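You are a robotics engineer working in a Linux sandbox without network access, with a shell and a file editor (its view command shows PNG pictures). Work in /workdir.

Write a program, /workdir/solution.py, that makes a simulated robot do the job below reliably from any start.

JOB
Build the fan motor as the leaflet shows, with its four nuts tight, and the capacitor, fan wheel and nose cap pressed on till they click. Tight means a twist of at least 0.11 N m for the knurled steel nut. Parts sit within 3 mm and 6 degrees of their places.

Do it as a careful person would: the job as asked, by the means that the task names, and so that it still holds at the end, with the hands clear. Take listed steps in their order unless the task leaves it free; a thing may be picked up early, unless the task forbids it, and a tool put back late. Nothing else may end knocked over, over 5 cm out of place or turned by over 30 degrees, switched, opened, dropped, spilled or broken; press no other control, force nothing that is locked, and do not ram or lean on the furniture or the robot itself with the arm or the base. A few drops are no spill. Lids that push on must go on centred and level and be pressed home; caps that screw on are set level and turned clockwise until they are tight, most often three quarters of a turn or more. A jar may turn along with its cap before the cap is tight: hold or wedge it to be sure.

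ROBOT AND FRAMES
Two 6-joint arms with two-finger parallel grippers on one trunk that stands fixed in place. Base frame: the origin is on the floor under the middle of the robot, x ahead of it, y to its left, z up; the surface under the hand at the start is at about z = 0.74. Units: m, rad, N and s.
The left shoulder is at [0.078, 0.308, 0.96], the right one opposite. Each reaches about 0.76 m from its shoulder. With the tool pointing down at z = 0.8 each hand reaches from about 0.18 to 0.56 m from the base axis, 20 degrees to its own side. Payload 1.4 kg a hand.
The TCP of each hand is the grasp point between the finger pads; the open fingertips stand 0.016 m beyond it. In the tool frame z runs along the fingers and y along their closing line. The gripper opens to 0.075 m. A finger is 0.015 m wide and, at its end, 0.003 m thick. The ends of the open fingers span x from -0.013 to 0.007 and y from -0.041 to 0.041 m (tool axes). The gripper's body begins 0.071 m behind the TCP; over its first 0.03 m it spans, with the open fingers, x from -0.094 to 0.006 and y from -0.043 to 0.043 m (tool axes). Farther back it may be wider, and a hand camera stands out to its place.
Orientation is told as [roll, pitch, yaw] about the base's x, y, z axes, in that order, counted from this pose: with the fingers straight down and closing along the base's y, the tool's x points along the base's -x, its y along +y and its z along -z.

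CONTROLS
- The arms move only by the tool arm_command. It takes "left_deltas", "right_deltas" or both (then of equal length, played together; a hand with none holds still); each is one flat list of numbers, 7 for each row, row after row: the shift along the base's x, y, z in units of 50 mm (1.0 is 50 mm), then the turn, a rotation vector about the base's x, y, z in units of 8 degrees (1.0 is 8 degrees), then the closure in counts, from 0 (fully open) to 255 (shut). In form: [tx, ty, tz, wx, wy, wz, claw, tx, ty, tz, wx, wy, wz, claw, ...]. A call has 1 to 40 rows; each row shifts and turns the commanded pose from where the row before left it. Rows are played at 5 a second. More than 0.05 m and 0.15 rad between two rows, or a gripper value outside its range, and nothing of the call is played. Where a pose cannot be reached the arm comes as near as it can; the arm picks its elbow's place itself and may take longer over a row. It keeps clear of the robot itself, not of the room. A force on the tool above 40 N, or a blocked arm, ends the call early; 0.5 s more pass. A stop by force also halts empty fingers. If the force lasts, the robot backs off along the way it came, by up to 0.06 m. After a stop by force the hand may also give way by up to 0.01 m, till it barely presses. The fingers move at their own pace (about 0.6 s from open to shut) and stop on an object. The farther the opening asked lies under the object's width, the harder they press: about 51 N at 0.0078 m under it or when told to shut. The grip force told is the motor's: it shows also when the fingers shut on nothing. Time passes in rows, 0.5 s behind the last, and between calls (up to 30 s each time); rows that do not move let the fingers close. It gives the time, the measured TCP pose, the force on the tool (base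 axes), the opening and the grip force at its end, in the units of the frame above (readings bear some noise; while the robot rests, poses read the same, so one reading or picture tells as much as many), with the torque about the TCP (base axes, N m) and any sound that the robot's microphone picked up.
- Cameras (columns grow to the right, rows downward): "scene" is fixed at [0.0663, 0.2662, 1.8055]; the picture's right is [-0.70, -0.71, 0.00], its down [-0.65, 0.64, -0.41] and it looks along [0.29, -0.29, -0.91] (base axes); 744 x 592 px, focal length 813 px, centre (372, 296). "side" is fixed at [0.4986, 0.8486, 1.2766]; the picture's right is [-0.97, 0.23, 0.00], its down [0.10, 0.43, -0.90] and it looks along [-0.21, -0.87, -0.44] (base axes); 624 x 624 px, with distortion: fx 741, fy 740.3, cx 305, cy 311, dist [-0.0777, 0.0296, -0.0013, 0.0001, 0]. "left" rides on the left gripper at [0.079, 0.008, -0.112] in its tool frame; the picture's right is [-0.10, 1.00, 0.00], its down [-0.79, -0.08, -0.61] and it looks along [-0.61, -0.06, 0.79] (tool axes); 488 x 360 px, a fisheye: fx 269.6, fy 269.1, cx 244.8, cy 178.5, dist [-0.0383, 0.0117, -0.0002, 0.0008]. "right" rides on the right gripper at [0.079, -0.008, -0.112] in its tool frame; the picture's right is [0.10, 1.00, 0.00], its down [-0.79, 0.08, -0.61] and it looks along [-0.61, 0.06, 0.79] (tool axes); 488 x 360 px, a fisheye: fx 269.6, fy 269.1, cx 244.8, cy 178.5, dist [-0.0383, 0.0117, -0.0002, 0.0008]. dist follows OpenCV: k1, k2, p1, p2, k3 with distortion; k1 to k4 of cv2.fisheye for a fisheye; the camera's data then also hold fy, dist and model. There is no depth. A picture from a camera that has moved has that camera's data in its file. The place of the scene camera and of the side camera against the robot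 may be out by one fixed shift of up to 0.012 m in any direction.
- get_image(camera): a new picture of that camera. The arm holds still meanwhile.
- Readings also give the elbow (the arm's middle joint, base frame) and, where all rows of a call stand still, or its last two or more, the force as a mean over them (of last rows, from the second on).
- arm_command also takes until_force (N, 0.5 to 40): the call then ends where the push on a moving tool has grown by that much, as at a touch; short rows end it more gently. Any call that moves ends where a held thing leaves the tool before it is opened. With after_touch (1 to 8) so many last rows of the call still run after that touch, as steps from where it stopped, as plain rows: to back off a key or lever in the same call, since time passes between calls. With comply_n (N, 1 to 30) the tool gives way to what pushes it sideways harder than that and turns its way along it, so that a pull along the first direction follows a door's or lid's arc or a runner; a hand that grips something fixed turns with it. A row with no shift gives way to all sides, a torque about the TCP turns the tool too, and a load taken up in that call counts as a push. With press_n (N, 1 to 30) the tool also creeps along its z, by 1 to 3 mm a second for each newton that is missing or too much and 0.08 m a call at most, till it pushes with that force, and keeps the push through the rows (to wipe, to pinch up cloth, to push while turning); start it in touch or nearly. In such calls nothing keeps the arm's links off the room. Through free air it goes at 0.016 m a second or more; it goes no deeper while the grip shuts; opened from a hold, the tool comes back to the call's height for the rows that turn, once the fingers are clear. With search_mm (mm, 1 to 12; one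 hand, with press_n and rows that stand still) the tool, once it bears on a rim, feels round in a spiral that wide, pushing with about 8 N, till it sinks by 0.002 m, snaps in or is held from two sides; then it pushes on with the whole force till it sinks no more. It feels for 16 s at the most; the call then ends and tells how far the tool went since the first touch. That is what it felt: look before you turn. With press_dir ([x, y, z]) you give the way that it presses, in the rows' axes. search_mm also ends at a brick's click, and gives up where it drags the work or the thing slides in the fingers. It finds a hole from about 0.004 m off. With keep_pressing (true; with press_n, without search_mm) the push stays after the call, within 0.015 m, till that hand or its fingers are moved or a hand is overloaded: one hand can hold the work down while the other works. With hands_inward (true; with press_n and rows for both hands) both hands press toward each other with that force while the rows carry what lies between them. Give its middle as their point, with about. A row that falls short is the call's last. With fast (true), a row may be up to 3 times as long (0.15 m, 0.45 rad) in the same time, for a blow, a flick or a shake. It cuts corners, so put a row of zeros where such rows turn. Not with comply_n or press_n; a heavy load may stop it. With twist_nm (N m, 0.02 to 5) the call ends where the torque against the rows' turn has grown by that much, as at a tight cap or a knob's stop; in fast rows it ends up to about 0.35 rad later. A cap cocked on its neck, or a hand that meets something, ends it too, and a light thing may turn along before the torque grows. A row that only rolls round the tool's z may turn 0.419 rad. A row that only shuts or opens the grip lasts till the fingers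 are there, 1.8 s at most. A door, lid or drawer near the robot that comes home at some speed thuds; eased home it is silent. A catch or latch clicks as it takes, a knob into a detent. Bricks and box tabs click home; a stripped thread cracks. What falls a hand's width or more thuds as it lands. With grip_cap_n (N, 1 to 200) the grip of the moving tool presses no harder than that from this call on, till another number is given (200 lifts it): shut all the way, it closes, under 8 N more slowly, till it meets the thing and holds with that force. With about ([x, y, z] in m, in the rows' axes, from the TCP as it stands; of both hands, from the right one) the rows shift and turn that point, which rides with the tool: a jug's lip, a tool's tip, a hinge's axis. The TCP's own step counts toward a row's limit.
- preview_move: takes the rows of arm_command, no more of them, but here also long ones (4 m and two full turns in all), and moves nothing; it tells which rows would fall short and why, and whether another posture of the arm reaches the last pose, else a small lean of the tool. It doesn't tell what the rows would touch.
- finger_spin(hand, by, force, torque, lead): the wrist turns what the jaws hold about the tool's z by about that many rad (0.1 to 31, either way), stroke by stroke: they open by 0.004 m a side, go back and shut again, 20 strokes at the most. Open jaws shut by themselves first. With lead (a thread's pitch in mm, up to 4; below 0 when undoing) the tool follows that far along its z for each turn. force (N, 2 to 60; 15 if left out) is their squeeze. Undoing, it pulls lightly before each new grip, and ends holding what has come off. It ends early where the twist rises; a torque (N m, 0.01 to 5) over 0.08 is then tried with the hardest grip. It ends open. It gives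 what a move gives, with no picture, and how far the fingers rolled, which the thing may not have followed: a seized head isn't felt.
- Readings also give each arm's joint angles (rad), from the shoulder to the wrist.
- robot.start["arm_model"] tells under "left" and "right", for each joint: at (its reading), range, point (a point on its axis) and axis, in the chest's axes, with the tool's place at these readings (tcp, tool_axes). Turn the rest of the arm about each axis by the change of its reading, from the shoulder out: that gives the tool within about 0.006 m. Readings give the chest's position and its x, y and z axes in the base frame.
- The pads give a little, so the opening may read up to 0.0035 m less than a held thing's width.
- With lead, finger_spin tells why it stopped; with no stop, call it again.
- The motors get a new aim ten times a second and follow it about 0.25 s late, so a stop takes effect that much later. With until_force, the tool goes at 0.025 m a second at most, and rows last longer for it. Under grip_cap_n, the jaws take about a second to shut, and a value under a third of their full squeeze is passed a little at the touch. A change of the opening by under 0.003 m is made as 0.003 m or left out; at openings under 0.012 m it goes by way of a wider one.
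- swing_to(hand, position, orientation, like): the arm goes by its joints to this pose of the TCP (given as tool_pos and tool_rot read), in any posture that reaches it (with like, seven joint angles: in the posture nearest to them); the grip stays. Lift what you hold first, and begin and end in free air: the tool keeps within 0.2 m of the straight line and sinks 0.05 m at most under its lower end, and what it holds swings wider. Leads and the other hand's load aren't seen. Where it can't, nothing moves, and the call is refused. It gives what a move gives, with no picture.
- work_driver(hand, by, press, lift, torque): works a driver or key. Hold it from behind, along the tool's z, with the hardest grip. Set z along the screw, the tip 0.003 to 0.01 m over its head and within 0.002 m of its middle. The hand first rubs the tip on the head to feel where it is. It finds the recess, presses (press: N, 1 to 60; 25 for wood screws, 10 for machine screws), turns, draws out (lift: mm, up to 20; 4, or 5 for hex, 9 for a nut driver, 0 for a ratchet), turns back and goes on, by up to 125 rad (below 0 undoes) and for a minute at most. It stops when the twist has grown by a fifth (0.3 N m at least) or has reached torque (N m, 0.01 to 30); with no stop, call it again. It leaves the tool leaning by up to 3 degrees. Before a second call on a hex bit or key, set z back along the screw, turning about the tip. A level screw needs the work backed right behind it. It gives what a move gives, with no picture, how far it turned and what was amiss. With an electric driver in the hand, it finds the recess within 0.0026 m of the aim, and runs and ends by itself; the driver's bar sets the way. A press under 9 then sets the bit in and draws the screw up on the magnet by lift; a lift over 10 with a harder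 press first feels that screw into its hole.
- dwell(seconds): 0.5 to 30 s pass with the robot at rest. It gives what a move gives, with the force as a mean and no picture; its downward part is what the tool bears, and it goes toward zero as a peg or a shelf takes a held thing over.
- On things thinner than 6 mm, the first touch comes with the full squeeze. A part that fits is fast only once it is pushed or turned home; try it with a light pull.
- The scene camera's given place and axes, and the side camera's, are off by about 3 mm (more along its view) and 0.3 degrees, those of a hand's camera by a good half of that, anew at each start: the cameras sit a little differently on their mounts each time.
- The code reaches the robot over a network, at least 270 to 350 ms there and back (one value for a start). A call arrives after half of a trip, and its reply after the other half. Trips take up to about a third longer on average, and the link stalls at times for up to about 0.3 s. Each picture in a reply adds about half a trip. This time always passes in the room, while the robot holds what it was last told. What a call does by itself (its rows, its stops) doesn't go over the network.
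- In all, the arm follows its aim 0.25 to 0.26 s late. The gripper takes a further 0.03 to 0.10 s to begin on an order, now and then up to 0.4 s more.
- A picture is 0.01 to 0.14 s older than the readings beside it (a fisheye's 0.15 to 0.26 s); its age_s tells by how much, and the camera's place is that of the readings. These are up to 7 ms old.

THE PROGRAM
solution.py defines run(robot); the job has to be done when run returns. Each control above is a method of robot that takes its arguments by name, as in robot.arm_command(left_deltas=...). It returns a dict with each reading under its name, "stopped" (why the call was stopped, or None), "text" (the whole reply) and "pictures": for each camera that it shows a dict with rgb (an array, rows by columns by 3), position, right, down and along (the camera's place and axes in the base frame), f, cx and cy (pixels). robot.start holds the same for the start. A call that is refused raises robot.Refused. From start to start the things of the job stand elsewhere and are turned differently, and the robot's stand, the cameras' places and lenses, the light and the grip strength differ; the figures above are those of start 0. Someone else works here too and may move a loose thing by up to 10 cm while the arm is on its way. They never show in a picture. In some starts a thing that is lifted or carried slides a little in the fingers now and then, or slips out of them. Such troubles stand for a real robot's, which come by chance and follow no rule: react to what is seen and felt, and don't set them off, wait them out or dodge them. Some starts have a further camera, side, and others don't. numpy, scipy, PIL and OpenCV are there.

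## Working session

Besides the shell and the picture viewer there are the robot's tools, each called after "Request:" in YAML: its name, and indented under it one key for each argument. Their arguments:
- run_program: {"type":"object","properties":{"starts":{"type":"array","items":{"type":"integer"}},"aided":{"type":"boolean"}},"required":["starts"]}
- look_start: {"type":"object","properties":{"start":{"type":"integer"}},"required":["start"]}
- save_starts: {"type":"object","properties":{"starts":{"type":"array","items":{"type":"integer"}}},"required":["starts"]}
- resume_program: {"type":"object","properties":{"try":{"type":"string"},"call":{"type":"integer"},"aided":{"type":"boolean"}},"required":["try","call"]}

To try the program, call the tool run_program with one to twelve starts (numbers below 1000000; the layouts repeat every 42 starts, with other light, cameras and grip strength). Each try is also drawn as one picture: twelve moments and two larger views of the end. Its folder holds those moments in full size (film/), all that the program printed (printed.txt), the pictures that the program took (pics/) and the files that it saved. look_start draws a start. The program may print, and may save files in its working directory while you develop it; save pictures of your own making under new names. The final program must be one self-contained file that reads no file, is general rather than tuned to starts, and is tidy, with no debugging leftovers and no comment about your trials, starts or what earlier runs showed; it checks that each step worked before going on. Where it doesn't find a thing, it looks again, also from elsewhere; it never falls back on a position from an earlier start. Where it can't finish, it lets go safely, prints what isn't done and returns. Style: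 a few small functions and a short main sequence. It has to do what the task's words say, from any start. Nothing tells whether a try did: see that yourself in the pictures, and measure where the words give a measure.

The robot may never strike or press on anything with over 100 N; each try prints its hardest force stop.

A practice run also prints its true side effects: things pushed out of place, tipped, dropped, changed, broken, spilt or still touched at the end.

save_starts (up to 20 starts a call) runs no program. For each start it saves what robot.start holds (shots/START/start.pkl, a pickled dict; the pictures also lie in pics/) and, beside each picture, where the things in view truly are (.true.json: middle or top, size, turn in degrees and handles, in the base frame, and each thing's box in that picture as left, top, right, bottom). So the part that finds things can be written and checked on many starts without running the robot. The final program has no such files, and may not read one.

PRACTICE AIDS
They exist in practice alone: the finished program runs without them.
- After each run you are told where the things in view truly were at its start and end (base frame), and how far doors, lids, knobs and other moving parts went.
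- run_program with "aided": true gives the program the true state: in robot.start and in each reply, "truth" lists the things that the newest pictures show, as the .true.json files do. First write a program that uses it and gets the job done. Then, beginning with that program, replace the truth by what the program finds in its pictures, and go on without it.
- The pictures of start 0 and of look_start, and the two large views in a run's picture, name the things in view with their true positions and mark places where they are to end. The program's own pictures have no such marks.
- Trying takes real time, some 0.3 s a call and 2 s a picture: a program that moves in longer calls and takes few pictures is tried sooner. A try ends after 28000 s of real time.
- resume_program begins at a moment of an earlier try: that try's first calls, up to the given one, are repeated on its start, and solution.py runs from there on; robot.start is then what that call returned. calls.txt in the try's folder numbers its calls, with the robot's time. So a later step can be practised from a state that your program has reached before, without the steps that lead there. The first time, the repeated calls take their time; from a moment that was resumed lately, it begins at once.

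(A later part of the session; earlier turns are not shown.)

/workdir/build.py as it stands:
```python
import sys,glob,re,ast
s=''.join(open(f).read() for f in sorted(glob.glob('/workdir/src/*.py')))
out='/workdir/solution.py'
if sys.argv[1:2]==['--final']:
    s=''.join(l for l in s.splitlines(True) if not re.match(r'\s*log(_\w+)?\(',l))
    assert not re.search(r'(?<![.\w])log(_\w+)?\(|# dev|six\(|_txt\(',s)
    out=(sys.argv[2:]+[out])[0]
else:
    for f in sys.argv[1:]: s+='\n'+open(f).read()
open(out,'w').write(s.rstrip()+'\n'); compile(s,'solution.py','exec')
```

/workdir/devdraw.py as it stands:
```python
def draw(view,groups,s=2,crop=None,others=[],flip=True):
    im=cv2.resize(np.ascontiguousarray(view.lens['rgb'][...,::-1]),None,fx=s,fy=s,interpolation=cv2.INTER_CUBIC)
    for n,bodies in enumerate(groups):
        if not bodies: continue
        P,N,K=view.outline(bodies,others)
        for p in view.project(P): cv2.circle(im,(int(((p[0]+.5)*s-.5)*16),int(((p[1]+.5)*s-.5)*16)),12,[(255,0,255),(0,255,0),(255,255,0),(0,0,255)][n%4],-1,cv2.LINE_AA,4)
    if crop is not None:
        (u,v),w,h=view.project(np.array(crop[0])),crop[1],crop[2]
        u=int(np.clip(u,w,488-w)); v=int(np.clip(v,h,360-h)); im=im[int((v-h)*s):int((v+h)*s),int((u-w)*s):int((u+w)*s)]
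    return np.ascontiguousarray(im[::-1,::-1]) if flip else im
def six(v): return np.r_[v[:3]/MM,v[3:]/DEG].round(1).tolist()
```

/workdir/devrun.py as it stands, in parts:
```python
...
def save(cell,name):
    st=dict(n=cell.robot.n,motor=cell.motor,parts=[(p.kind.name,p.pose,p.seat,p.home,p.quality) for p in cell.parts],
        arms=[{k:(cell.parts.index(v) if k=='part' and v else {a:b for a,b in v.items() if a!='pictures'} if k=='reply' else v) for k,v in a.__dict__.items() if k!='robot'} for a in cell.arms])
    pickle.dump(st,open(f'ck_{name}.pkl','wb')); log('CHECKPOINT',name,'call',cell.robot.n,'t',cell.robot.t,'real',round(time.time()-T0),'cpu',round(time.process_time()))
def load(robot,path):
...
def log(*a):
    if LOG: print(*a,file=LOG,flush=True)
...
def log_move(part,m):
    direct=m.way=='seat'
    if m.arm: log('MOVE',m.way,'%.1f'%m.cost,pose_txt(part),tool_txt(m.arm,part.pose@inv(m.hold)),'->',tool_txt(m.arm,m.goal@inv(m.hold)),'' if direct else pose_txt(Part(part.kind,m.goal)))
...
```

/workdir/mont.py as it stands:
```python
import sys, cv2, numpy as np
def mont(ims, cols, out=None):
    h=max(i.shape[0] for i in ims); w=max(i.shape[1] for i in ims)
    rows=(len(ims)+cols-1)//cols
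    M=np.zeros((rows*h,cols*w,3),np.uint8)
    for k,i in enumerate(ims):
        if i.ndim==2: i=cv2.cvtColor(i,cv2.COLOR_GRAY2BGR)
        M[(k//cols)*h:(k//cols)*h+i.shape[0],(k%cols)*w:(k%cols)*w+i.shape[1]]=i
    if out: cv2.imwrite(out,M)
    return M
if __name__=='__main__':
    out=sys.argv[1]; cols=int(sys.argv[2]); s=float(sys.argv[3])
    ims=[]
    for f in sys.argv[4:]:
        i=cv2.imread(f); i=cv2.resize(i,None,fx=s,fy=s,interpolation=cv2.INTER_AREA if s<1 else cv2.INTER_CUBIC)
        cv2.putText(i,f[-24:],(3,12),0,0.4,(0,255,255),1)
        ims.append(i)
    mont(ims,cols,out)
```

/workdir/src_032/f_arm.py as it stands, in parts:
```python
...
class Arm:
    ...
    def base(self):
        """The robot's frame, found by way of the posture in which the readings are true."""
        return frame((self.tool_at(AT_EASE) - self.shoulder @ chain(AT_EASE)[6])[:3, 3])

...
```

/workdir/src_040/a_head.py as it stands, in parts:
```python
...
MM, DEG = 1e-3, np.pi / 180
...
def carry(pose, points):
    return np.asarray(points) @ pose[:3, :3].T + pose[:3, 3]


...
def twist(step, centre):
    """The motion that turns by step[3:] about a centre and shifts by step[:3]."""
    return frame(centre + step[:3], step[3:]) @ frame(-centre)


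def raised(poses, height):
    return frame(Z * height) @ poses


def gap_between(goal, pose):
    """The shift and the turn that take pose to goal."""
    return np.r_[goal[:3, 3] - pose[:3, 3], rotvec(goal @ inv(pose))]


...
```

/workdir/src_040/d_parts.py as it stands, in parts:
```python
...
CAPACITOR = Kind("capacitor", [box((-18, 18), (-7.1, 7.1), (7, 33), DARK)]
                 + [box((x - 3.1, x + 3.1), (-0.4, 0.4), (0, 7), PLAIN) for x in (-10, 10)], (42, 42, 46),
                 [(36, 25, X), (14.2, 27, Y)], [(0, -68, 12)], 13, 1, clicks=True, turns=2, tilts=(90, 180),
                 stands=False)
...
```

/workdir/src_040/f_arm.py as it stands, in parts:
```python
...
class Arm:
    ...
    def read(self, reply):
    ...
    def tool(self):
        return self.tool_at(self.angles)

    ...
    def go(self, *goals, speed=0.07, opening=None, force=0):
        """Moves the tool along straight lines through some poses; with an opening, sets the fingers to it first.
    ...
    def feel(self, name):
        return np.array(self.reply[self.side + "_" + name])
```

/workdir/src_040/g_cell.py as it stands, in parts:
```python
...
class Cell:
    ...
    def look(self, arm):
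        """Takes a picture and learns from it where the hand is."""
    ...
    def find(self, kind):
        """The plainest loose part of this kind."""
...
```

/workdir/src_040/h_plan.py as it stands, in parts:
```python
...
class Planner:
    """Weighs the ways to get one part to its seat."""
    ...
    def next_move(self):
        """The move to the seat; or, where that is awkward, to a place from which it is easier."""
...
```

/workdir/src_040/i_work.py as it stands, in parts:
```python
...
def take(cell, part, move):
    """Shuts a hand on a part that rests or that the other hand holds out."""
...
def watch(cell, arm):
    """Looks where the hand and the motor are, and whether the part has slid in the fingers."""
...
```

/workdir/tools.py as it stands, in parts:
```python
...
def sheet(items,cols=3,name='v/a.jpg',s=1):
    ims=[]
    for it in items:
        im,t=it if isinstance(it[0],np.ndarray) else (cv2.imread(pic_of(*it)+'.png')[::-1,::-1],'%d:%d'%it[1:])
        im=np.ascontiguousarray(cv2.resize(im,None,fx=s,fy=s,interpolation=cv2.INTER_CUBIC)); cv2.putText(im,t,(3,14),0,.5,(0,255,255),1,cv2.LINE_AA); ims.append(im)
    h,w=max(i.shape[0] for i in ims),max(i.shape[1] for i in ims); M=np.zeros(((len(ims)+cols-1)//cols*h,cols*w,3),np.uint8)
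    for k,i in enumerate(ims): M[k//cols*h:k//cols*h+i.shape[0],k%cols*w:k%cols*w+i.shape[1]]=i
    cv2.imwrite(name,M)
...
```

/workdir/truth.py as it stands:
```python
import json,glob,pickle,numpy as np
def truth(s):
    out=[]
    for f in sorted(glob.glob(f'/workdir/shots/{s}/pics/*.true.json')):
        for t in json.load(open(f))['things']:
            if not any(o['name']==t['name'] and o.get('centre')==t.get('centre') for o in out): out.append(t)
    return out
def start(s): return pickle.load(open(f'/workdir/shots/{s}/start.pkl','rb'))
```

```bash
cd /workdir && cat src/f_arm.py src/g_cell.py
```

```text
# ---------------------------------------------------------------- an arm that learns its own errors

DOWN = np.diag([-1.0, 1.0, -1.0, 1.0])
WIDEST = 0.0752
AT_EASE = angles_for(frame(0.24 * X) @ DOWN)
ERRORS = np.array([
    (0.025, 0.025, 0.006, 0.015, 0.015, 0.02),  # the robot's stand against the bench
    (0.015, 0.015, 0.02, 0.045, 0.045, 0.035),  # the joints' zeros
    (1e-5, 0.001, 0.001, 0.008, 0.02, 1e-5),  # their give under the arm's weight, per N m
    (0.001, 0.001, 0.001, 0.003, 0.003, 0.003),  # the hand against the last joint
    (0.0025, 0.001, 0.0012, 0.002, 0.002, 0.002),  # play, which changes as the joints move
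]).ravel()
PLAY = np.array([0.006, 0.05, 0.05, 0.08, 0.08, 0.08])  # the travel over which it changes


class Arm:
    """One arm. Readings and aims are in the robot's frame, tool poses in the bench frame."""

    def __init__(self, robot, side):
        self.robot, self.side, self.mount = robot, side, MOUNTS[side]
        self.shoulder = frame((0.06, 0.3 if side == "left" else -0.3, 0.96))
        self.stand, self.base, self.errors, self.doubt = np.eye(4), np.eye(4), np.zeros(30), np.diag(ERRORS ** 2)
        self.claw, self.part, self.hold, self.angles, self.clicked = 0, None, None, None, False
        self.read(robot.start)
        self.aim, self.lead = self.reading, np.zeros(6)
        view = View(robot.start["pictures"][side], self.mount, [])
        fingers = Fit([view], hand(self.opening), spread(1.5, 1.5, 0.2, 0.2), view.eye)
        self.mount = inv(fingers.motion) @ self.mount

    def read(self, reply):
        self.reading = frame(reply[self.side + "_tool_pos"])
        self.reading[:3, :3] = Rotation.from_euler("xyz", reply[self.side + "_tool_rot"]).as_matrix() @ DOWN[:3, :3]
        self.opening, self.reply = reply[self.side + "_finger_gap"], reply
        self.listen(reply)
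        angles = angles_for(inv(self.shoulder) @ self.reading)
        if self.angles is not None:
            self.forget(np.maximum(np.abs(angles - self.angles) - 0.001, 0) / PLAY)
        self.angles = angles

    def listen(self, reply):
        self.clicked |= any(sound in str(reply.get("heard")) for sound in ("snap", "click"))

    def forget(self, share):
        """Makes the play in the joints uncertain again."""
        keep = np.r_[np.ones(24), np.exp(-share * np.ones(6))]
        self.errors = self.errors * keep
        self.doubt = self.doubt * np.outer(keep, keep) + np.diag((1 - keep ** 2) * ERRORS ** 2)

    def tool_at(self, angles, errors=None):
        """Where the tool truly is at these readings of the joints."""
        stand, zero, give, flange, play = (self.errors if errors is None else errors).reshape(5, 6)
        bent = chain(angles + zero + play + give * weight_torques(angles))[6]
        return frame(stand[:3], stand[3:]) @ self.stand @ self.shoulder @ bent @ frame(flange[:3], flange[3:])

    def angles_to(self, tools, near=None, reach=1.0):
        """The readings of the joints at which the tool truly has these poses."""
        stand, zero, give, flange, play = self.errors.reshape(5, 6)
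        bent = angles_for(inv(self.footing @ self.shoulder) @ tools @ inv(frame(flange[:3], flange[3:])), reach)
        return bent - zero - play - give * weight_torques(bent - zero if near is None else near)

    @property
    def footing(self):
        return frame(self.errors[:3], self.errors[3:6]) @ self.stand

    def adopt(self, errors, doubt):
        """Takes on new errors. The robot's frame follows, by way of the posture in which the readings are true."""
        self.errors, self.doubt = errors, doubt
        self.base = frame((self.tool_at(AT_EASE) - self.shoulder @ chain(AT_EASE)[6])[:3, 3])

    @property
    def tool(self):
        return self.tool_at(self.angles)

    def riders(self):
        """The bodies that move with the tool, in its frame."""
        return hand(self.opening) + [(CAMERA, np.eye(4))] + self.load()

    def load(self):
        return [(self.part.kind.solids, self.hold)] if self.part else []

    def view(self, reply=None):
        reply = reply or self.robot.get_image(camera=self.side)
        self.listen(reply)
        pose, own = self.tool @ self.mount, moved(self.tool, hand(self.opening)) + [(TRUNK, self.base)]
        return View(reply["pictures"][self.side], pose, moved(inv(pose), own))

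    def locate(self, view, bodies, others=(), extra=0.5):
        """Fits known bodies to the view, with some mm of extra doubt; gives the fit and the arm's new errors."""
        tool = self.tool
        slopes = np.array([gap_between(self.tool_at(self.angles, self.errors + 1e-5 * e), tool)
                           for e in np.eye(30)]).T * 1e5
        doubt = slopes @ self.doubt @ slopes.T
        wide = 2 * doubt + spread(extra, extra, 0.1 + 0.1 * extra, 0.1 + 0.1 * extra)
        fit = Fit([view], bodies, wide, tool[:3, 3], others, round(300 + 200 * extra))
        gain = self.doubt @ slopes.T @ inv(np.eye(6) + fit.info @ (doubt + spread(0.1, 0.1, 0.05, 0.05)))
        pull = (fit.info + inv(wide)) @ gap_between(inv(fit.motion) @ tool, tool)
        return fit, (self.errors + gain @ pull, self.doubt - gain @ fit.info @ slopes @ self.doubt)

    def play(self, aims, behind=0.04):
        """Plays rows through these aims. The tool may end so far behind the last."""
        rows = []
        for aim in aims:
            step = gap_between(aim, self.aim)
            count = int(max(size(step[:3]) / 0.049, size(step[3:]) / 0.149)) + 1
            rows += [[*step[:3] / 0.05 / count, *step[3:] / (8 * DEG) / count, self.claw]] * count
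            self.aim = aim
        for first in range(0, len(rows), 40):
            deltas = [float(value) for row in rows[first:first + 40] for value in row]
            self.read(self.robot.arm_command(**{self.side + "_deltas": deltas}))
            if self.reply["stopped"]:
                break
        if stop := self.reply["stopped"] or size((self.aim - self.reading)[:3, 3]) > behind and "fell short":
            self.aim = self.reading
            self.rest()
            raise Trouble("the %s arm %s" % (self.side, stop))

    def rest(self):
        """Sets the aim where the tool is, so that the arm no longer pushes."""
        aim, self.lead = self.reading, np.zeros(6)
        turn = Rotation.from_matrix(aim[:3, :3] @ DOWN[:3, :3]).as_euler("xyz")
        with suppress(self.robot.Refused):
            self.read(self.robot.swing_to(hand=self.side, position=aim[:3, 3].tolist(), orientation=turn.tolist(),
                                          like=list(self.reply[self.side + "_joint angles"])))
            self.aim = aim

    def aim_for(self, angles):
        return self.shoulder @ chain(angles + self.lead)[6]

    def aims_through(self, stops, speed):
        """Aims along a path through these joint angles."""
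        aims, last = [], angles_for(inv(self.shoulder) @ self.aim) - self.lead
        for stop in np.clip(np.reshape(stops, (-1, 6)), LIMITS[:, 0] + 0.01, LIMITS[:, 1] - 0.01):
            fine = [self.aim_for(last + (stop - last) * k / 8) for k in range(9)]
            steps = np.array([gap_between(b, a) for a, b in zip(fine, fine[1:])]).reshape(8, 2, 3)
            rows = 8 * np.linalg.norm(steps, axis=2) / (speed / 5, 0.145)
            count = int(max(rows.max(), abs(stop - last)[2] / 0.09)) + 1
            aims += [self.aim_for(last + (stop - last) * (k + 1) / count) for k in range(count)]
            last = stop
        return aims

    def go(self, *goals, speed=0.07, opening=None, force=0):
        """Moves the tool along straight lines through some poses; with an opening, sets the fingers to it first.
        With a force, aims so far beyond the poses that the tool, borne up there, pushes straight down with it."""
        stops, last = [], self.tool
        if opening is not None:
            self.claw = round(255 * float(np.clip(1 - opening / WIDEST, 0, 1)))
        for goal in goals:
            step = gap_between(goal, last)
            count = int(size(step[:3]) / 0.025 + size(step[3:]) / 0.29) + 1
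            stops += [self.angles_to(twist(step * (k + 1) / count, last[:3, 3]) @ last, reach=FULL_REACH)
                      for k in range(count)]
            last = goal
        stops = [stop + push_torques(stop, -force * Z) / GAINS for stop in stops]
        self.play([self.aim] * (opening is not None) + self.aims_through(stops, speed), 0.04 + 0.005 * force)

    def above(self, pose, height):
        """A tool pose so much higher; beside the robot's trunk also farther out."""
        return frame((0.6 * height * (pose[0, 3] < self.base[0, 3] + 0.185), 0, height)) @ pose

    def learn(self, goal, share):
        """Makes the aim lead the tool by a share of what it lacks to a pose."""
        self.lead = np.clip(self.lead + share * (self.angles_to(goal) - self.angles), -2.5 * DEG, 2.5 * DEG)

    def settle(self, goal, within, tries=3):
        """Comes to a pose in free air, from above since joints stick where they reverse. Tells whether it is near."""
        for _ in range(tries):
            self.go(raised(goal, 0.008), raised(goal, 0.008), goal, speed=0.025)
            miss = gap_between(goal, self.tool)
            self.learn(goal, 0.9 if size(miss[:3]) > 2 * MM else 0.5)
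            if size(miss[:2]) < within and abs(miss[2]) < 1.5 * MM:
                break
        log('   settle',six(miss)[:3],'lead',(self.lead/DEG).round(1))
        return size(miss[:3]) < 4 * MM

    def feel(self, name):
        return np.array(self.reply[self.side + "_" + name])


# ---------------------------------------------------------------- the work place

EXTREMES = np.array([(0.102, y, -0.105, 1) for y in (-0.024, 0.024)] + [(-0.094, 0, -0.051, 1)])


def hand_poses(point, headings, leans):
    """Tool poses at a point, for all these headings and forward leans of the fingers."""
    return np.array([frame(point, Z * heading) @ frame(turn=-Y * lean) @ DOWN
                     for heading in headings for lean in leans])


def steps_to(length, longest):
    """Equal steps from above zero to a length."""
    return np.linspace(0, length, 2 + int(length / longest))[1:] if length > MM else []


def strain(arm, tools, lean=20 * DEG):
    """How awkward these tool poses are for the arm, given the best lean or None; infinite where it cannot take them."""
    angles = arm.angles_to(tools, near=arm.angles)
    room, tilt = leeway(angles), np.arccos(np.clip(-tools[..., 2, 2], -1, 1))
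    cost = (np.maximum(0.3 - room, 0) / 0.15) ** 2 + angles ** 2 @ (0.3, 0, 0, 0, 0.5, 0.2)
    cost += 0 if lean is None else ((tilt - lean) / (20 * DEG)) ** 2
    extremes = np.swapaxes(tools @ EXTREMES.T, -1, -2)
    return np.where((room > 0.04) & (extremes[..., 2] > floor_at(extremes)).all(-1), cost, np.inf)


class Cell:
    """The robot at its bench, with all that is known about the parts."""

    def __init__(self, robot):
        self.robot, self.arms = robot, [Arm(robot, side) for side in MOUNTS]
        self.parts, self.motor, self.turns = [], np.eye(4), itertools.cycle((0, 0.9, -0.9))
        self.duds = [np.array([x, y, 0]) * MM * 0.98 for x in MAT[0] for y in MAT[1]]  # where faint finds are no parts
        self.failed = []  # the arms and tool poses that did not work for the present part

    def built(self, but=None):
        seated = [p for p in self.parts if p.seat is not None and p is not but]
        return [(BASE, self.motor)] + [(p.kind.solids, self.motor @ p.seat) for p in seated]

    def loose(self):
        return [p for p in self.parts if p.seat is None and all(p is not arm.part for arm in self.arms)]

    def in_the_way(self):
        """The parts that may hide the bench or the motor."""
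        return [p.body for p in self.loose()] + [body for arm in self.arms for body in moved(arm.tool, arm.load())]

    def bodies(self, but=None):
        return [(BENCH, np.eye(4))] + self.built(but) + [p.body for p in self.loose() if p is not but]

    def room(self, arm, but=None):
        """All that stands still."""
        return self.bodies(but) + [(TRUNK, arm.base)]

    def other(self, arm):
        return self.arms[arm is self.arms[0]]

    def find_bench(self):
        """Finds the bench in front of the robot, in the first pictures."""
        for arm in self.arms:
            found = []
            for x, y in itertools.product(np.arange(0.30, 0.65, 0.08), np.arange(-0.25, 0.1, 0.08)):
                arm.stand = frame((-x, -y, -0.74 + TABLE))
                fit, state = arm.locate(arm.view(self.robot.start), self.bodies())
                found.append((fit.quality * min(fit.count, 300), arm.stand, state))
            _, arm.stand, state = max(found, key=lambda f: f[0])
            arm.adopt(*state)
            arm.rest()

    def look(self, arm):
        """Takes a picture and learns from it where the hand is."""
        other = self.other(arm)
        for _ in range(2):
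            view = arm.view()
            if other.part:
                view.riders += moved(inv(view.pose) @ other.tool, hand(other.opening) + [(CAMERA, np.eye(4))])
            known = [(BENCH, np.eye(4))] + self.built(), self.in_the_way()
            fit, state = arm.locate(view, *known)
            if fit.quality < 0.4:
                arm.forget(1)
                wide, other_state = arm.locate(view, *known, 4)
                if wide.quality > 1.2 * fit.quality:
                    fit, state = wide, other_state
            if fit.quality > 0.27:
                arm.adopt(*state)
                view.pose = arm.tool @ arm.mount
                break
        return view

    def find_motor(self, view):
        """Follows the motor within the play of its jig; where it does not fit there, looks farther."""
        centre, others = carry(self.motor, 0.05 * Z), self.in_the_way()
        fit = Fit([view], self.built(), spread(0.5, 0.01, 0.01, 0.3), centre, others, 30)
        log('   motor q %.2f n %d'%(fit.quality,fit.count),six(fit.step),six(gap_between(self.motor,np.eye(4))))
        if fit.quality < 0.4:
            motion = np.eye(4)
            for by in 7, 4, 2:
                far = Fit([view], moved(motion, self.built()), spread(by, by, by / 2, by), centre, others, 1200)
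                motion = far.motion @ motion
            log('   motor far q %.2f'%far.quality,six(gap_between(motion@self.motor,np.eye(4))))
            if far.quality > max(0.43, 1.2 * fit.quality):
                return self.move_motor(motion @ self.motor)
        if fit.quality > 0.23:
            self.motor = fit.motion @ self.motor

    def move_motor(self, pose):
        """Takes the motor to have this pose; level, unless it has ridden up on its jig."""
        before, corners = self.motor, BASE[0].corners
        level = frame(pose[:3, 3] * (1, 1, 0), rotvec(pose) * Z)
        self.motor = level if np.abs(carry(pose, corners) - carry(level, corners)).max() < 3.5 * MM else pose
        if np.abs(carry(self.motor, corners) - carry(before, corners)).max() > 5 * MM:
            raise Trouble("the motor has moved")

    def travel(self, arm, goal):
        """Takes the hand to a pose, over all that is in the way."""
        if not self.other(arm).part:
            with suppress(Trouble):
                self.park(self.other(arm))
        self.cross(arm, goal)

    def around(self, arm):
        """All that a hand may run into."""
        other = self.other(arm)
        return Obstacles(self.room(arm) + moved(other.tool, other.riders()))

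    def cross(self, arm, goal):
        start, world, riders = arm.tool, self.around(arm), Obstacles(arm.riders())
        ends = np.array([start, goal])
        end_gaps = np.array([world.gaps_to(riders, pose).min() for pose in ends])
        level = max(start[2, 3], goal[2, 3])
        if size(goal[:2, 3] - start[:2, 3]) > 0.06:
            tallest = max([0.04] + [carry(p.pose, p.kind.corners)[:, 2].max() for p in self.loose()])
            level = max(level, tallest + 0.025 + start[2, 3] - carry(start, riders.points)[:, 2].min())
        ways = []
        for top in *(level + np.arange(0, 0.2, 0.03)), -1:
            up, down = ([arm.above(pose, h) for h in steps_to(top - pose[2, 3], 0.04)] for pose in ends)
            stops = [arm.angles_to(pose, reach=EASY_REACH) for pose in up + down[::-1]]
            stops = np.clip(stops + [arm.angles_to(goal, reach=FULL_REACH)], LIMITS[:, 0] + 0.02, LIMITS[:, 1] - 0.02)
            tools = np.array([arm.tool_at(q) for a, b in zip([arm.angles, *stops], stops)
                              for q in np.linspace(a, b, 2 + int(size(b - a) / 0.06))[1:]])
            gaps = np.array([world.gaps_to(riders, tool).min() for tool in tools])
            needs = np.minimum(0.018, (end_gaps - 2 * MM + 0.4 * cdist(tools[:, :2, 3], ends[:, :2, 3])).min(1))
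            ways.append((gaps.min() > min(0, end_gaps[0] - MM), (gaps - needs).min(), stops))
            if ways[-1][0] and ways[-1][1] > 0:
                break
        free, margin, stops = max(ways, key=lambda way: way[:2])
        log('   cross ends',np.round(end_gaps*1000,1),'margin %.1f top %.3f'%(margin*1000,top))
        if not free or end_gaps[1] < -MM:
            raise Trouble("there is no free way")
        aims = arm.aims_through(stops, 0.14 if margin > 0 else 0.07)
        arm.play(aims + aims[-1:])
        arm.lead += 0.8 * (stops[-1] - arm.angles)

    def open_clear(self, arm, opening):
        """Opens the fingers, after lifting them to where they have room."""
        if opening > arm.opening:
            world, fingers = self.around(arm), swept_hand(arm.opening, opening)
            free = (h for h in np.arange(0, 0.15, 0.01) if world.gaps_to(fingers, arm.above(arm.tool, h)).min() > 0.006)
            if height := next(free, 0):
                arm.go(arm.above(arm.tool, height))
        arm.go(opening=opening)

    def park(self, arm):
        side = np.sign(arm.shoulder[1, 3])
        goal = arm.base @ hand_poses((0.27, side * 0.44, 1.0), [side * 0.5], [0.15])[0]
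        if size(goal[:3, 3] - arm.tool[:3, 3]) > 0.03:
            self.cross(arm, goal)

    def look_at(self, point, turn):
        """A view down on a point from a safe height; with turn, from one side."""
        tools = hand_poses(point, np.arange(-12, 12) * 15 * DEG, np.arange(-25, 45, 5) * DEG)
        sight = tools[:, :3, :3] @ (-0.31, 0, 0.95)
        eye = tools[:, :3, :3] @ (0.079, 0, -0.112)
        tools[:, :3, 3] += sight * (np.maximum(0.18 + eye[:, 2:], 0.1) - point[2]) / sight[:, 2:] - eye
        best = (np.inf, None, None)
        for arm in self.arms:
            world, riders = Obstacles(self.room(arm)), Obstacles(arm.riders())
            cost = strain(arm, tools, 0) + (arm.angles_to(tools, arm.angles)[:, 5] - turn) ** 2
            for k in np.argsort(cost):
                if cost[k] >= best[0]:
                    break
                screened = hidden([(TRUNK, arm.base)], (tools[k] @ arm.mount)[:3, 3], point[None] - 0.02 * X)[0]
                if not screened and world.gaps_to(riders, tools[k]).min() > 0.019:
                    best = (cost[k], arm, tools[k])
        if best[1] is None:
            raise Trouble("no hand can look there")
        self.travel(*best[1:])
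        return self.look(best[1])

    def survey(self):
        """Looks over the whole bench, each time from another side, for all parts that are not in the motor."""
        rows = zip((0.32, 0.17, 0.02, -0.13, -0.28, -0.43), itertools.cycle([(-0.21, 0.01), (0.01, -0.21)]))
        turn = next(self.turns)
        views = [self.look_at(np.array([x, y, 0]), turn) for y, xs in rows for x in xs]
        self.parts = [p for p in self.parts if p.seat is not None]
        wanted = [kind for kind in STEPS for _ in kind.seats[sum(p.kind is kind for p in self.parts):]]
        self.parts += seek_all(views, wanted, self.room(self.arms[0]), self.duds)
        log_survey(self,views)

    def find_again(self, part):
        """Looks for a part round the place where it was last seen; first in its seat, if it was over that."""
        views = [self.look_at(part.middle * (1, 1, 0), turn) for turn in (-0.6, 0.6)]
        self.parts.remove(part)
        kind, known = part.kind, self.room(self.arms[0])
        if part.bound is not None and size((part.pose - self.motor @ part.bound)[:2, 3]) < 0.02:
            fit, lift, caught = over_seat(views, kind, self.motor @ part.bound, known)
            there = Part(kind, raised(self.motor @ part.bound, lift), fit)
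            log('  in seat?',kind.name,'%.2f %.2f lift %.1f'%(fit.quality,belief(views,there,known),lift*1000))
            if belief(views, there, known) > 0.35 and lift > -0.003:
                there.quality, there.bound = 1, part.bound
                there.seat = None if caught or kind.clicks else part.bound
                return self.parts.append(there)
        self.parts = seek_all(views, [kind], known, self.duds, part.middle) + self.parts
        log_found(self,views,part)

    def find(self, kind):
        """The plainest loose part of this kind."""
        for surveys in itertools.count():
            if parts := [part for part in self.loose() if part.kind is kind]:
                return max(parts, key=lambda part: part.quality)
            if surveys == 4:
                raise Lost("no %s is to be seen" % kind.name)
            if surveys > 1:
                self.duds = []
            self.survey()
```

```bash
cd /workdir && cat > t110.py <<'E'
exec(open('dev.py').read())
sheet([('040',713005,244),('040',713005,248),('040',713005,251),(np.array(Image.open('runs/040_start713005/film/09_532s.png').convert('RGB')),'532')],2)
E
python3 t110.py; sed -n '80,140p' tools.py
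```

```text
        while True:
            try: out.append(pickle.load(f))
            except EOFError: return out
def shot(run,s,call,k=-1):
    n,text,pose,rid,name,pp,motor=[x for x in shots(run,s) if x[0]==call][k]
    return View(pic(pic_of(run,s,call)),pose,[(s_,r) for (s_,_),r in zip(hand(.0752),rid)]),Part(KINDS[name],pp),motor
def ck_before(run,s,call):
    c=[(int(m[2]),m[1]) for m in re.finditer(r'CHECKPOINT (\S+) call (\d+)',open(f'runs/{run}_start{s}/log.txt').read()) if int(m[2])<=call and m[1]!='fail']
    return load(R,f'runs/{run}_start{s}/ck_{max(c)[1]}.pkl')
def sheet(items,cols=3,name='v/a.jpg',s=1):
    ims=[]
    for it in items:
        im,t=it if isinstance(it[0],np.ndarray) else (cv2.imread(pic_of(*it)+'.png')[::-1,::-1],'%d:%d'%it[1:])
        im=np.ascontiguousarray(cv2.resize(im,None,fx=s,fy=s,interpolation=cv2.INTER_CUBIC)); cv2.putText(im,t,(3,14),0,.5,(0,255,255),1,cv2.LINE_AA); ims.append(im)
    h,w=max(i.shape[0] for i in ims),max(i.shape[1] for i in ims); M=np.zeros(((len(ims)+cols-1)//cols*h,cols*w,3),np.uint8)
    for k,i in enumerate(ims): M[k//cols*h:k//cols*h+i.shape[0],k%cols*w:k%cols*w+i.shape[1]]=i
    cv2.imwrite(name,M)
def closeups(run,s,lo,hi,r=45,sc=3.3,cols=5,name='v/a.jpg',both=False,step=1):
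    items=[]
    for k,x in enumerate([x for x in shots(run,s) if lo<=x[0]<=hi][::step]):
        n,text,pose,rid,nm,pp,motor=x; v=View(pic(pic_of(run,s,n)),pose,[(s_,r_) for (s_,_),r_ in zip(hand(.0752),rid)]); p=Part(KINDS[nm],pp)
        if both: items.append((draw(v,[],sc,(p.middle,r,r)),'%d'%n))
        items.append((draw(v,[[p.body]],sc,(p.middle,r,r)),'%d %s'%(n,text)))
    sheet(items,cols,name)
CASES+=[('035',s) for s in (156,175,186,204,226,292,337,403,451,630)]
```

View /workdir/v/a.jpg

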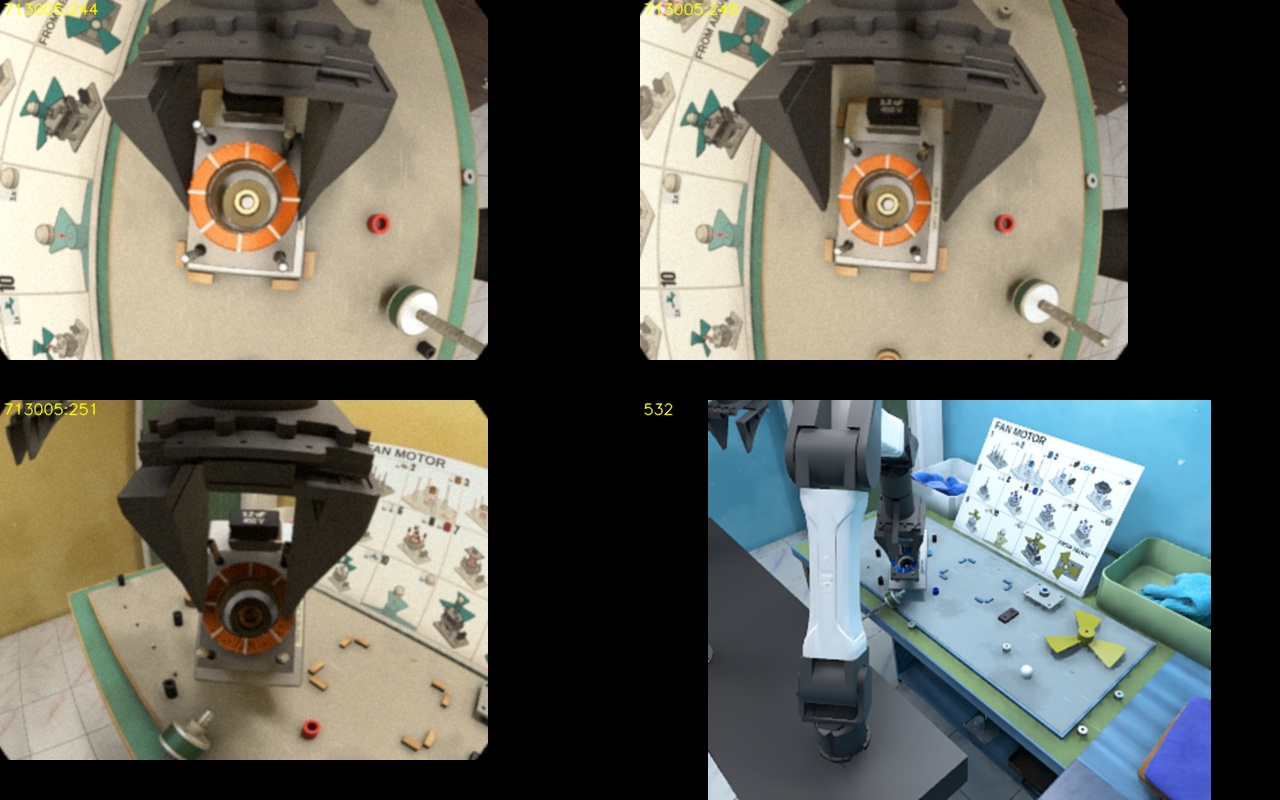

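```bash
cd /workdir && sed -n '58,74p' runs/040_start724790/calls.txt | cut -c1-400; cat > t110.py <<'E'
exec(open('dev.py').read())
sheet([('040',724790,c) for c in (60,62,65,68,69,71)],3,s=1.2)
E
python3 t110.py; cat src/b_shape.py | sed -n '1,200p' | grep -n "def swept_hand" -A14
```

```text
58 164.2 s arm_command
59 169.2 s arm_command
60 169.6 s get_image
61 172.3 s arm_command
62 172.7 s get_image
63 175.0 s arm_command
64 176.3 s arm_command
65 176.7 s get_image
66 178.4 s arm_command
67 180.0 s arm_command
68 180.4 s get_image
69 182.7 s get_image
70 188.3 s arm_command
71 188.7 s get_image
72 192.4 s swing_to
73 193.5 s swing_to
74 195.2 s arm_command
```

View /workdir/v/a.jpg

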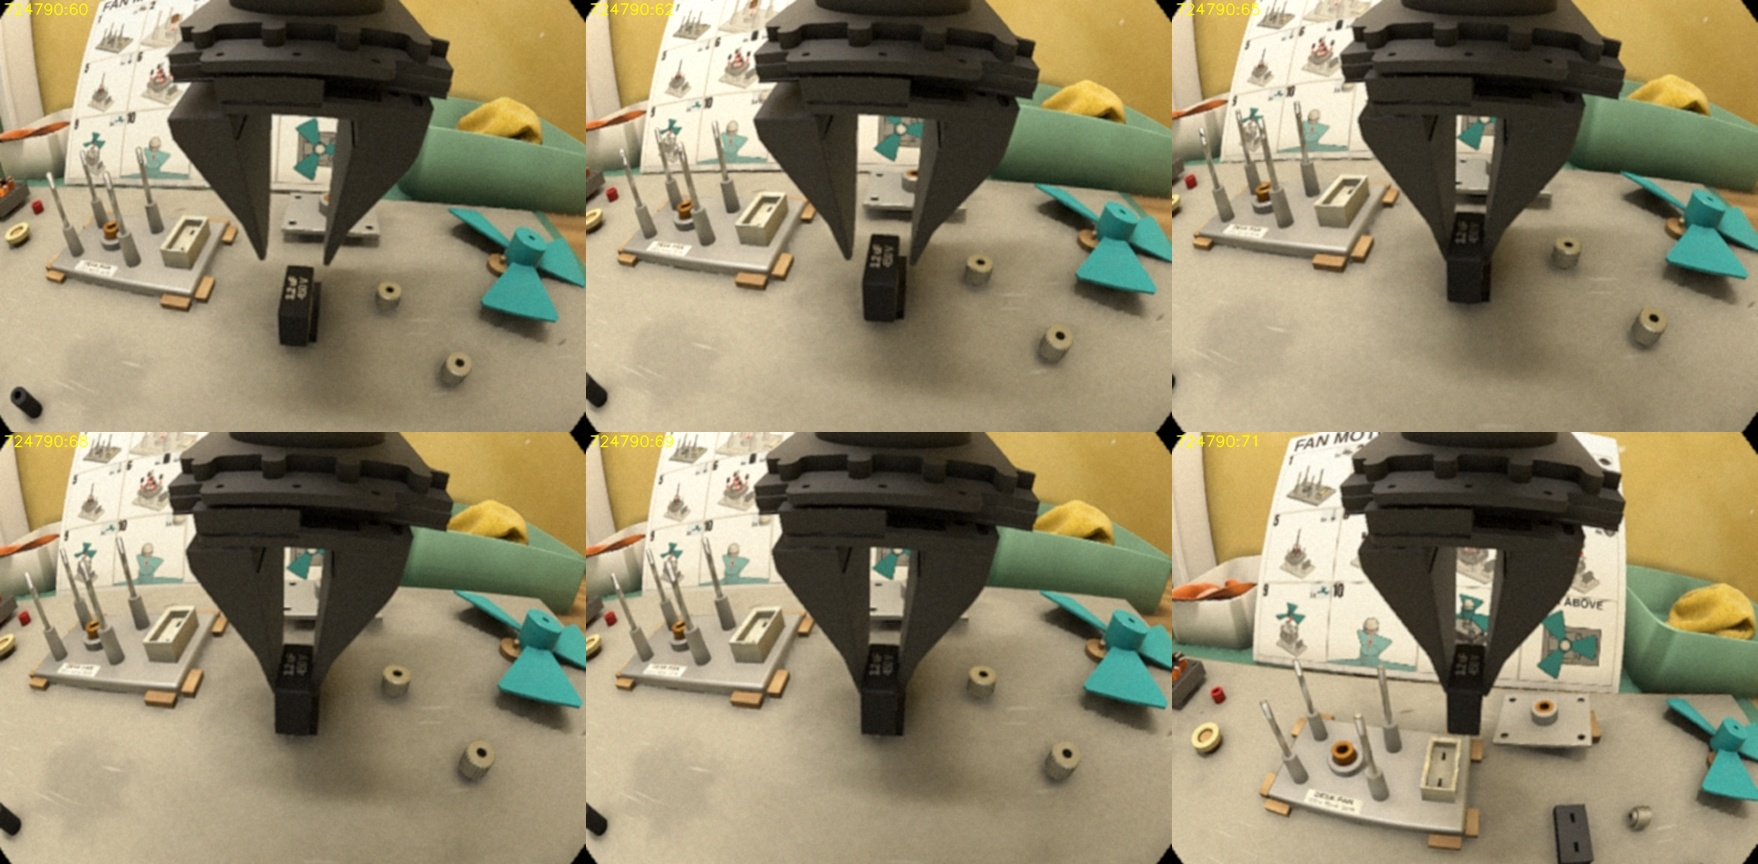

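```bash
cd /workdir && grep -n "def swept_hand" -A14 src/*.py; grep -n "def hand(" -A22 src/*.py; cat xa.py; grep -n "def load" -A25 devrun.py; grep -n "STANDS" -B1 -A6 src/d_parts.py | head -50; grep -n "CAPACITOR = " -A8 src/d_parts.py
```

```text
src/d_parts.py:153:def swept_hand(least, most):
src/d_parts.py-154-    """The room that the hand takes as it opens from one width to another."""
src/d_parts.py-155-    fingers = [(finger(side, (most - least) / 2 / MM), frame(Y * side * least / 2)) for side in (-1, 1)]
src/d_parts.py-156-    return Obstacles(fingers + [(PALM + CAMERA, np.eye(4))])
src/d_parts.py-157-
src/d_parts.py-158-
src/c_vision.py:21:    def hand(self):
src/c_vision.py-22-        return moved(self.pose, self.riders)
src/c_vision.py-23-
src/c_vision.py-24-    def balance(self):
src/c_vision.py-25-        """Scales the colours so that the mat is a grey of 150."""
src/c_vision.py-26-        points = np.mgrid[-0.18:0.1:0.01, -0.39:0.37:0.01, 0:1].reshape(3, -1).T
src/c_vision.py-27-        points = points[self.shows(points)]
src/c_vision.py-28-        points = points[~hidden(self.hand, self.eye, points)]
src/c_vision.py-29-        if len(points) > 20:
src/c_vision.py-30-            self.rgb *= (150 / (np.median(self.colours(self.project(points)), axis=0) + 1)).astype(np.float32)
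src/c_vision.py-31-
src/c_vision.py-32-    def project(self, points):
src/c_vision.py-33-        own, lens = (points - self.eye) @ self.pose[:3, :3], self.lens
src/c_vision.py-34-        off = np.hypot(own[..., 0], own[..., 1]) + 1e-12
src/c_vision.py-35-        angle = np.minimum(np.arctan2(off, own[..., 2]), 1.5)
src/c_vision.py-36-        bent = angle * np.polyval(np.r_[lens["dist"][::-1], 1], angle ** 2)
src/c_vision.py-37-        return own[..., :2] * (bent / off)[..., None] * [lens["f"], lens["fy"]] + [lens["cx"], lens["cy"]]
src/c_vision.py-38-
src/c_vision.py-39-    def rays(self, pixels):
src/c_vision.py-40-        lens = self.lens
src/c_vision.py-41-        flat = (np.asarray(pixels, float) - [lens["cx"], lens["cy"]]) / [lens["f"], lens["fy"]]
src/c_vision.py-42-        bent = angle = np.linalg.norm(flat, axis=-1, keepdims=True)
src/c_vision.py-43-        for _ in range(5):
--
src/d_parts.py:51:def hand(opening):
src/d_parts.py-52-    """The gripper's bodies in the tool frame."""
src/d_parts.py-53-    return [(FINGERS[side], frame(Y * side * opening / 2)) for side in (-1, 1)] + [(PALM, np.eye(4))]
src/d_parts.py-54-
src/d_parts.py-55-
src/d_parts.py-56-class Kind:
src/d_parts.py-57-    """A sort of part, modelled upright with its origin under its middle.
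src/d_parts.py-58-
src/d_parts.py-59-    tint: its first solid's colour where the mat's is a grey of 150. grips: width, height and closing axis (None if
src/d_parts.py-60-    round) of each place to hold it by. seats: where such parts belong in the motor. depth: their way
src/d_parts.py-61-    down from the first touch. drop: how far above its seat one is let go. clicks: whether it is pressed
src/d_parts.py-62-    home from there. turns: how many turns about its axis look alike. tilts: how it can rest.
src/d_parts.py-63-    stands: whether it can be set down upright.
src/d_parts.py-64-    """
src/d_parts.py-65-
src/d_parts.py-66-    def __init__(self, name, solids, tint, grips, seats, depth, drop=0, clicks=False, turns=ROUND, tilts=(0, 90),
src/d_parts.py-67-                 stands=True):
src/d_parts.py-68-        self.name, self.solids, self.tint, self.turns, self.tilts = name, solids, tint, turns, tilts
src/d_parts.py-69-        self.clicks, self.stands, self.lying = clicks, stands, [tilt for tilt in tilts if 45 < tilt < 135]
src/d_parts.py-70-        self.grips = [(width * MM, height * MM, axis) for width, height, axis in grips]
src/d_parts.py-71-        self.seats, self.depth, self.drop = [frame(np.array(seat) * MM) for seat in seats], depth * MM, drop * MM
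src/d_parts.py-72-        self.corners = np.vstack([solid.corners for solid in solids])
src/d_parts.py-73-        self.radius, self.height = np.linalg.norm(self.corners[:, :2], axis=1).max(), self.corners[:, 2].max()
def run(robot):
    LIMIT.update(real=7200,each=8)
    cell=begin(robot)
    go_on(cell)
22:def load(robot,path):
23-    st=pickle.load(open(path,'rb')); cell=Cell.__new__(Cell); cell.robot=Spy(robot,st['n']); cell.motor=st['motor']; cell.parts=[]; cell.duds=[]; cell.failed=[]; cell.turns=itertools.cycle((.9,-.9,0))
24-    for n,pose,seat,*home in st['parts']: p=Part(KINDS[n],pose); p.quality=home[1] if len(home)>1 else .5; p.seat=p.bound=seat; p.home=home[0] if home else None; cell.parts.append(p)
25-    cell.arms=[]
26-    for d in st['arms']:
27-        a=Arm.__new__(Arm); a.__dict__.update(d); a.robot=cell.robot; a.__dict__.setdefault('lead',np.zeros(6)); a.__dict__.setdefault('clicked',False)
28-        if a.part is not None: a.part=cell.parts[a.part]
29-        a.adopt(a.errors,a.doubt); cell.arms.append(a)
30-    return cell
31-def tool_txt(arm,T):
32-    y=T[:3,1]; h=np.arctan2(-y[0],y[1])
33-    return '%s head %d lean %d q %s'%(arm.side,h/DEG,np.arctan2(T[:2,2]@[np.cos(h),np.sin(h)],-T[2,2])/DEG,arm.angles_to(T).round(1).tolist())
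34-SHOTS=[]; NAME=['x']
35-LOG=open('log.txt','w') if 'dev' not in globals() else None
36-def log(*a):
37-    if LOG: print(*a,file=LOG,flush=True)
38-def pose_txt(p): return '%s at %s tilt %d yaw %d'%(p.kind.name,(p.middle*1000).round().tolist(),np.arccos(np.clip(p.pose[2,2],-1,1))/DEG,np.arctan2(p.pose[1,0],p.pose[0,0])/DEG)
39-def log_move(part,m):
40-    direct=m.way=='seat'
41-    if m.arm: log('MOVE',m.way,'%.1f'%m.cost,pose_txt(part),tool_txt(m.arm,part.pose@inv(m.hold)),'->',tool_txt(m.arm,m.goal@inv(m.hold)),'' if direct else pose_txt(Part(part.kind,m.goal)))
42-def keep_views(views,name): pickle.dump([({k:(cv2.imencode('.png',x)[1] if k=='rgb' else x) for k,x in v.lens.items()},v.pose,[p for _,p in v.riders]) for v in views],open(name,'wb'))
43-def log_survey(cell,views):
44-    for p in cell.loose(): log('  found',pose_txt(p),'q %.2f'%p.quality)
45-    keep_views(views,'views_%d.pkl'%cell.robot.n); save(cell,'survey%d'%cell.robot.n)
46-def log_found(cell,views,part):
47-    p=cell.parts[0]; new=p.kind is part.kind and p.seat is None and not hasattr(p,'old'); log('  again',pose_txt(p) if new else 'none','q %.2f'%p.quality)
81:CAPACITOR = Kind("capacitor", [box((-18, 18), (-7.1, 7.1), (7, 33), DARK)]
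82-                 + [box((x - 3.1, x + 3.1), (-0.4, 0.4), (0, 7), PLAIN) for x in (-10, 10)], (42, 42, 46),
83-                 [(36, 25, X), (14.2, 27, Y)], [(0, -68, 12)], 13, 1, clicks=True, turns=2, tilts=(90, 180),
84-                 stands=False)
85-CORE = Kind("core", [rod(27, 27, 36, WOOD), rod(27, 0, 9, WOOD), box((-28.9, 28.9), (-37.9, 37.9), (9, 27), PLAIN),
86-                     disc(18.9, 36, PLAIN)] + [disc(2.9, 27, DARK, at) for at in STUDS], (130, 65, 28),
87-            [(58, 20, X), (54, 34, None)], [(0, 0, 27)], 46, 1, turns=2, tilts=(0,))
88-ROTOR = Kind("rotor", [rod(3.9, 0, 92, PLAIN), rod(2.9, 92, 123.5, PLAIN), rod(6.4, 14, 23, PLAIN),
89-                       rod(16.55, 27, 40.7, PLAIN),
```

```bash
cd /workdir && cat > xw.py <<'E'
def run(robot):
    cell=load(robot,'/workdir/runs/040_start724790/ck_00bush.pkl')
    part=cell.find(CAPACITOR); planner,part.home=Planner(cell,part,CAPACITOR.seats[0]),part.pose
    move=planner.next_move(); log_move(part,move); arm=move.arm
    take(cell,part,move); save(cell,'taken')
    low=arm.tool; base=arm.tool@arm.hold
    def st(t): log(t,six(gap_between(arm.tool,low)),arm.feel('force'),arm.feel('moment'),'gap %.1f'%(arm.opening*1000),arm.reply.get('heard',''))
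    st('start')
    for h in (4,8,12): arm.go(raised(low,h*MM),speed=.02); st('lift %d'%h)
    cell.look(arm)
    arm.go(low,speed=.02); st('down')
    pivot=carry(base,Z*0.007)
    for k in range(8):
        for s in (1,-1):
            arm.go(raised(twist(np.r_[0,0,0,s*10*DEG*base[:3,0]],pivot)@low,(3+k)*MM)); st('rock %d %d'%(k,s))
        if k in (3,7): cell.look(arm)
    arm.go(raised(low,0.014)); st('up'); cell.look(arm)
    arm.go(raised(low,0.035)); st('up'); watch(cell,arm)
E
python3 build.py devdraw.py devrun.py xw.py
```

```text
(no output)
```

Request:
resume_program:
  try: "040_start724790"
  call: 57

```text
start 724790: the program ran to its end; ended at 218 s after 35 calls; force stops 0; side effects: fan run is still touched; picture: runs/041_start724790/film.png
truly, at the start (base frame, m): bronze bush middle [0.528, -0.113, 0.759], turned 16.0 degrees; oil felt ring middle [0.429, -0.02, 0.762], turned -90.0 degrees; wound motor core middle [0.484, 0.09, 0.769], turned -90.0 degrees; motor rotor middle [0.299, 0.003, 0.813], turned -122.0 degrees; red shaft collar middle [0.486, 0.006, 0.757], turned -107.0 degrees; black stud sleeve middle [0.371, 0.186, 0.76], turned 144.0 degrees; black stud sleeve middle [0.288, -0.176, 0.76], turned -62.0 degrees; black stud sleeve middle [0.397, 0.023, 0.76], turned 104.0 degrees; black stud sleeve middle [0.288, -0.067, 0.76], turned -31.0 degrees; bearing plate middle [0.499, -0.33, 0.769], turned -90.0 degrees; knurled steel nut middle [0.245, -0.317, 0.758], turned 153.0 degrees; knurled steel nut middle [0.41, -0.368, 0.758], turned -4.0 degrees; knurled steel nut middle [0.34, -0.543, 0.758], turned -41.0 degrees; knurled steel nut middle [0.355, -0.402, 0.758], turned 88.0 degrees; black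 run capacitor middle [0.386, -0.313, 0.77], turned -90.0 degrees; teal fan wheel middle [0.449, -0.497, 0.769], turned -89.0 degrees
truly, at the end (base frame, m): bronze bush middle [0.431, -0.159, 0.769], turned 59.0 degrees; oil felt ring middle [0.424, -0.019, 0.762], turned -91.0 degrees; wound motor core middle [0.481, 0.09, 0.769], turned -91.0 degrees; motor rotor middle [0.294, 0.007, 0.813], turned -123.0 degrees; red shaft collar middle [0.481, 0.006, 0.757], turned -108.0 degrees; black stud sleeve middle [0.37, 0.189, 0.76], turned 143.0 degrees; black stud sleeve middle [0.28, -0.172, 0.76], turned -63.0 degrees; black stud sleeve middle [0.393, 0.025, 0.76], turned 102.0 degrees; black stud sleeve middle [0.282, -0.063, 0.76], turned -32.0 degrees; bearing plate middle [0.488, -0.33, 0.769], turned -91.0 degrees; knurled steel nut middle [0.234, -0.312, 0.758], turned 152.0 degrees; knurled steel nut middle [0.398, -0.366, 0.758], turned -5.0 degrees; knurled steel nut middle [0.325, -0.54, 0.758], turned -42.0 degrees; knurled steel nut middle [0.343, -0.399, 0.758], turned 86.0 degrees; black run capacitor middle [0.379, -0.313, 0.802], turned -91.0 degrees; teal fan wheel middle [0.435, -0.497, 0.769], turned -91.0 degrees
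```

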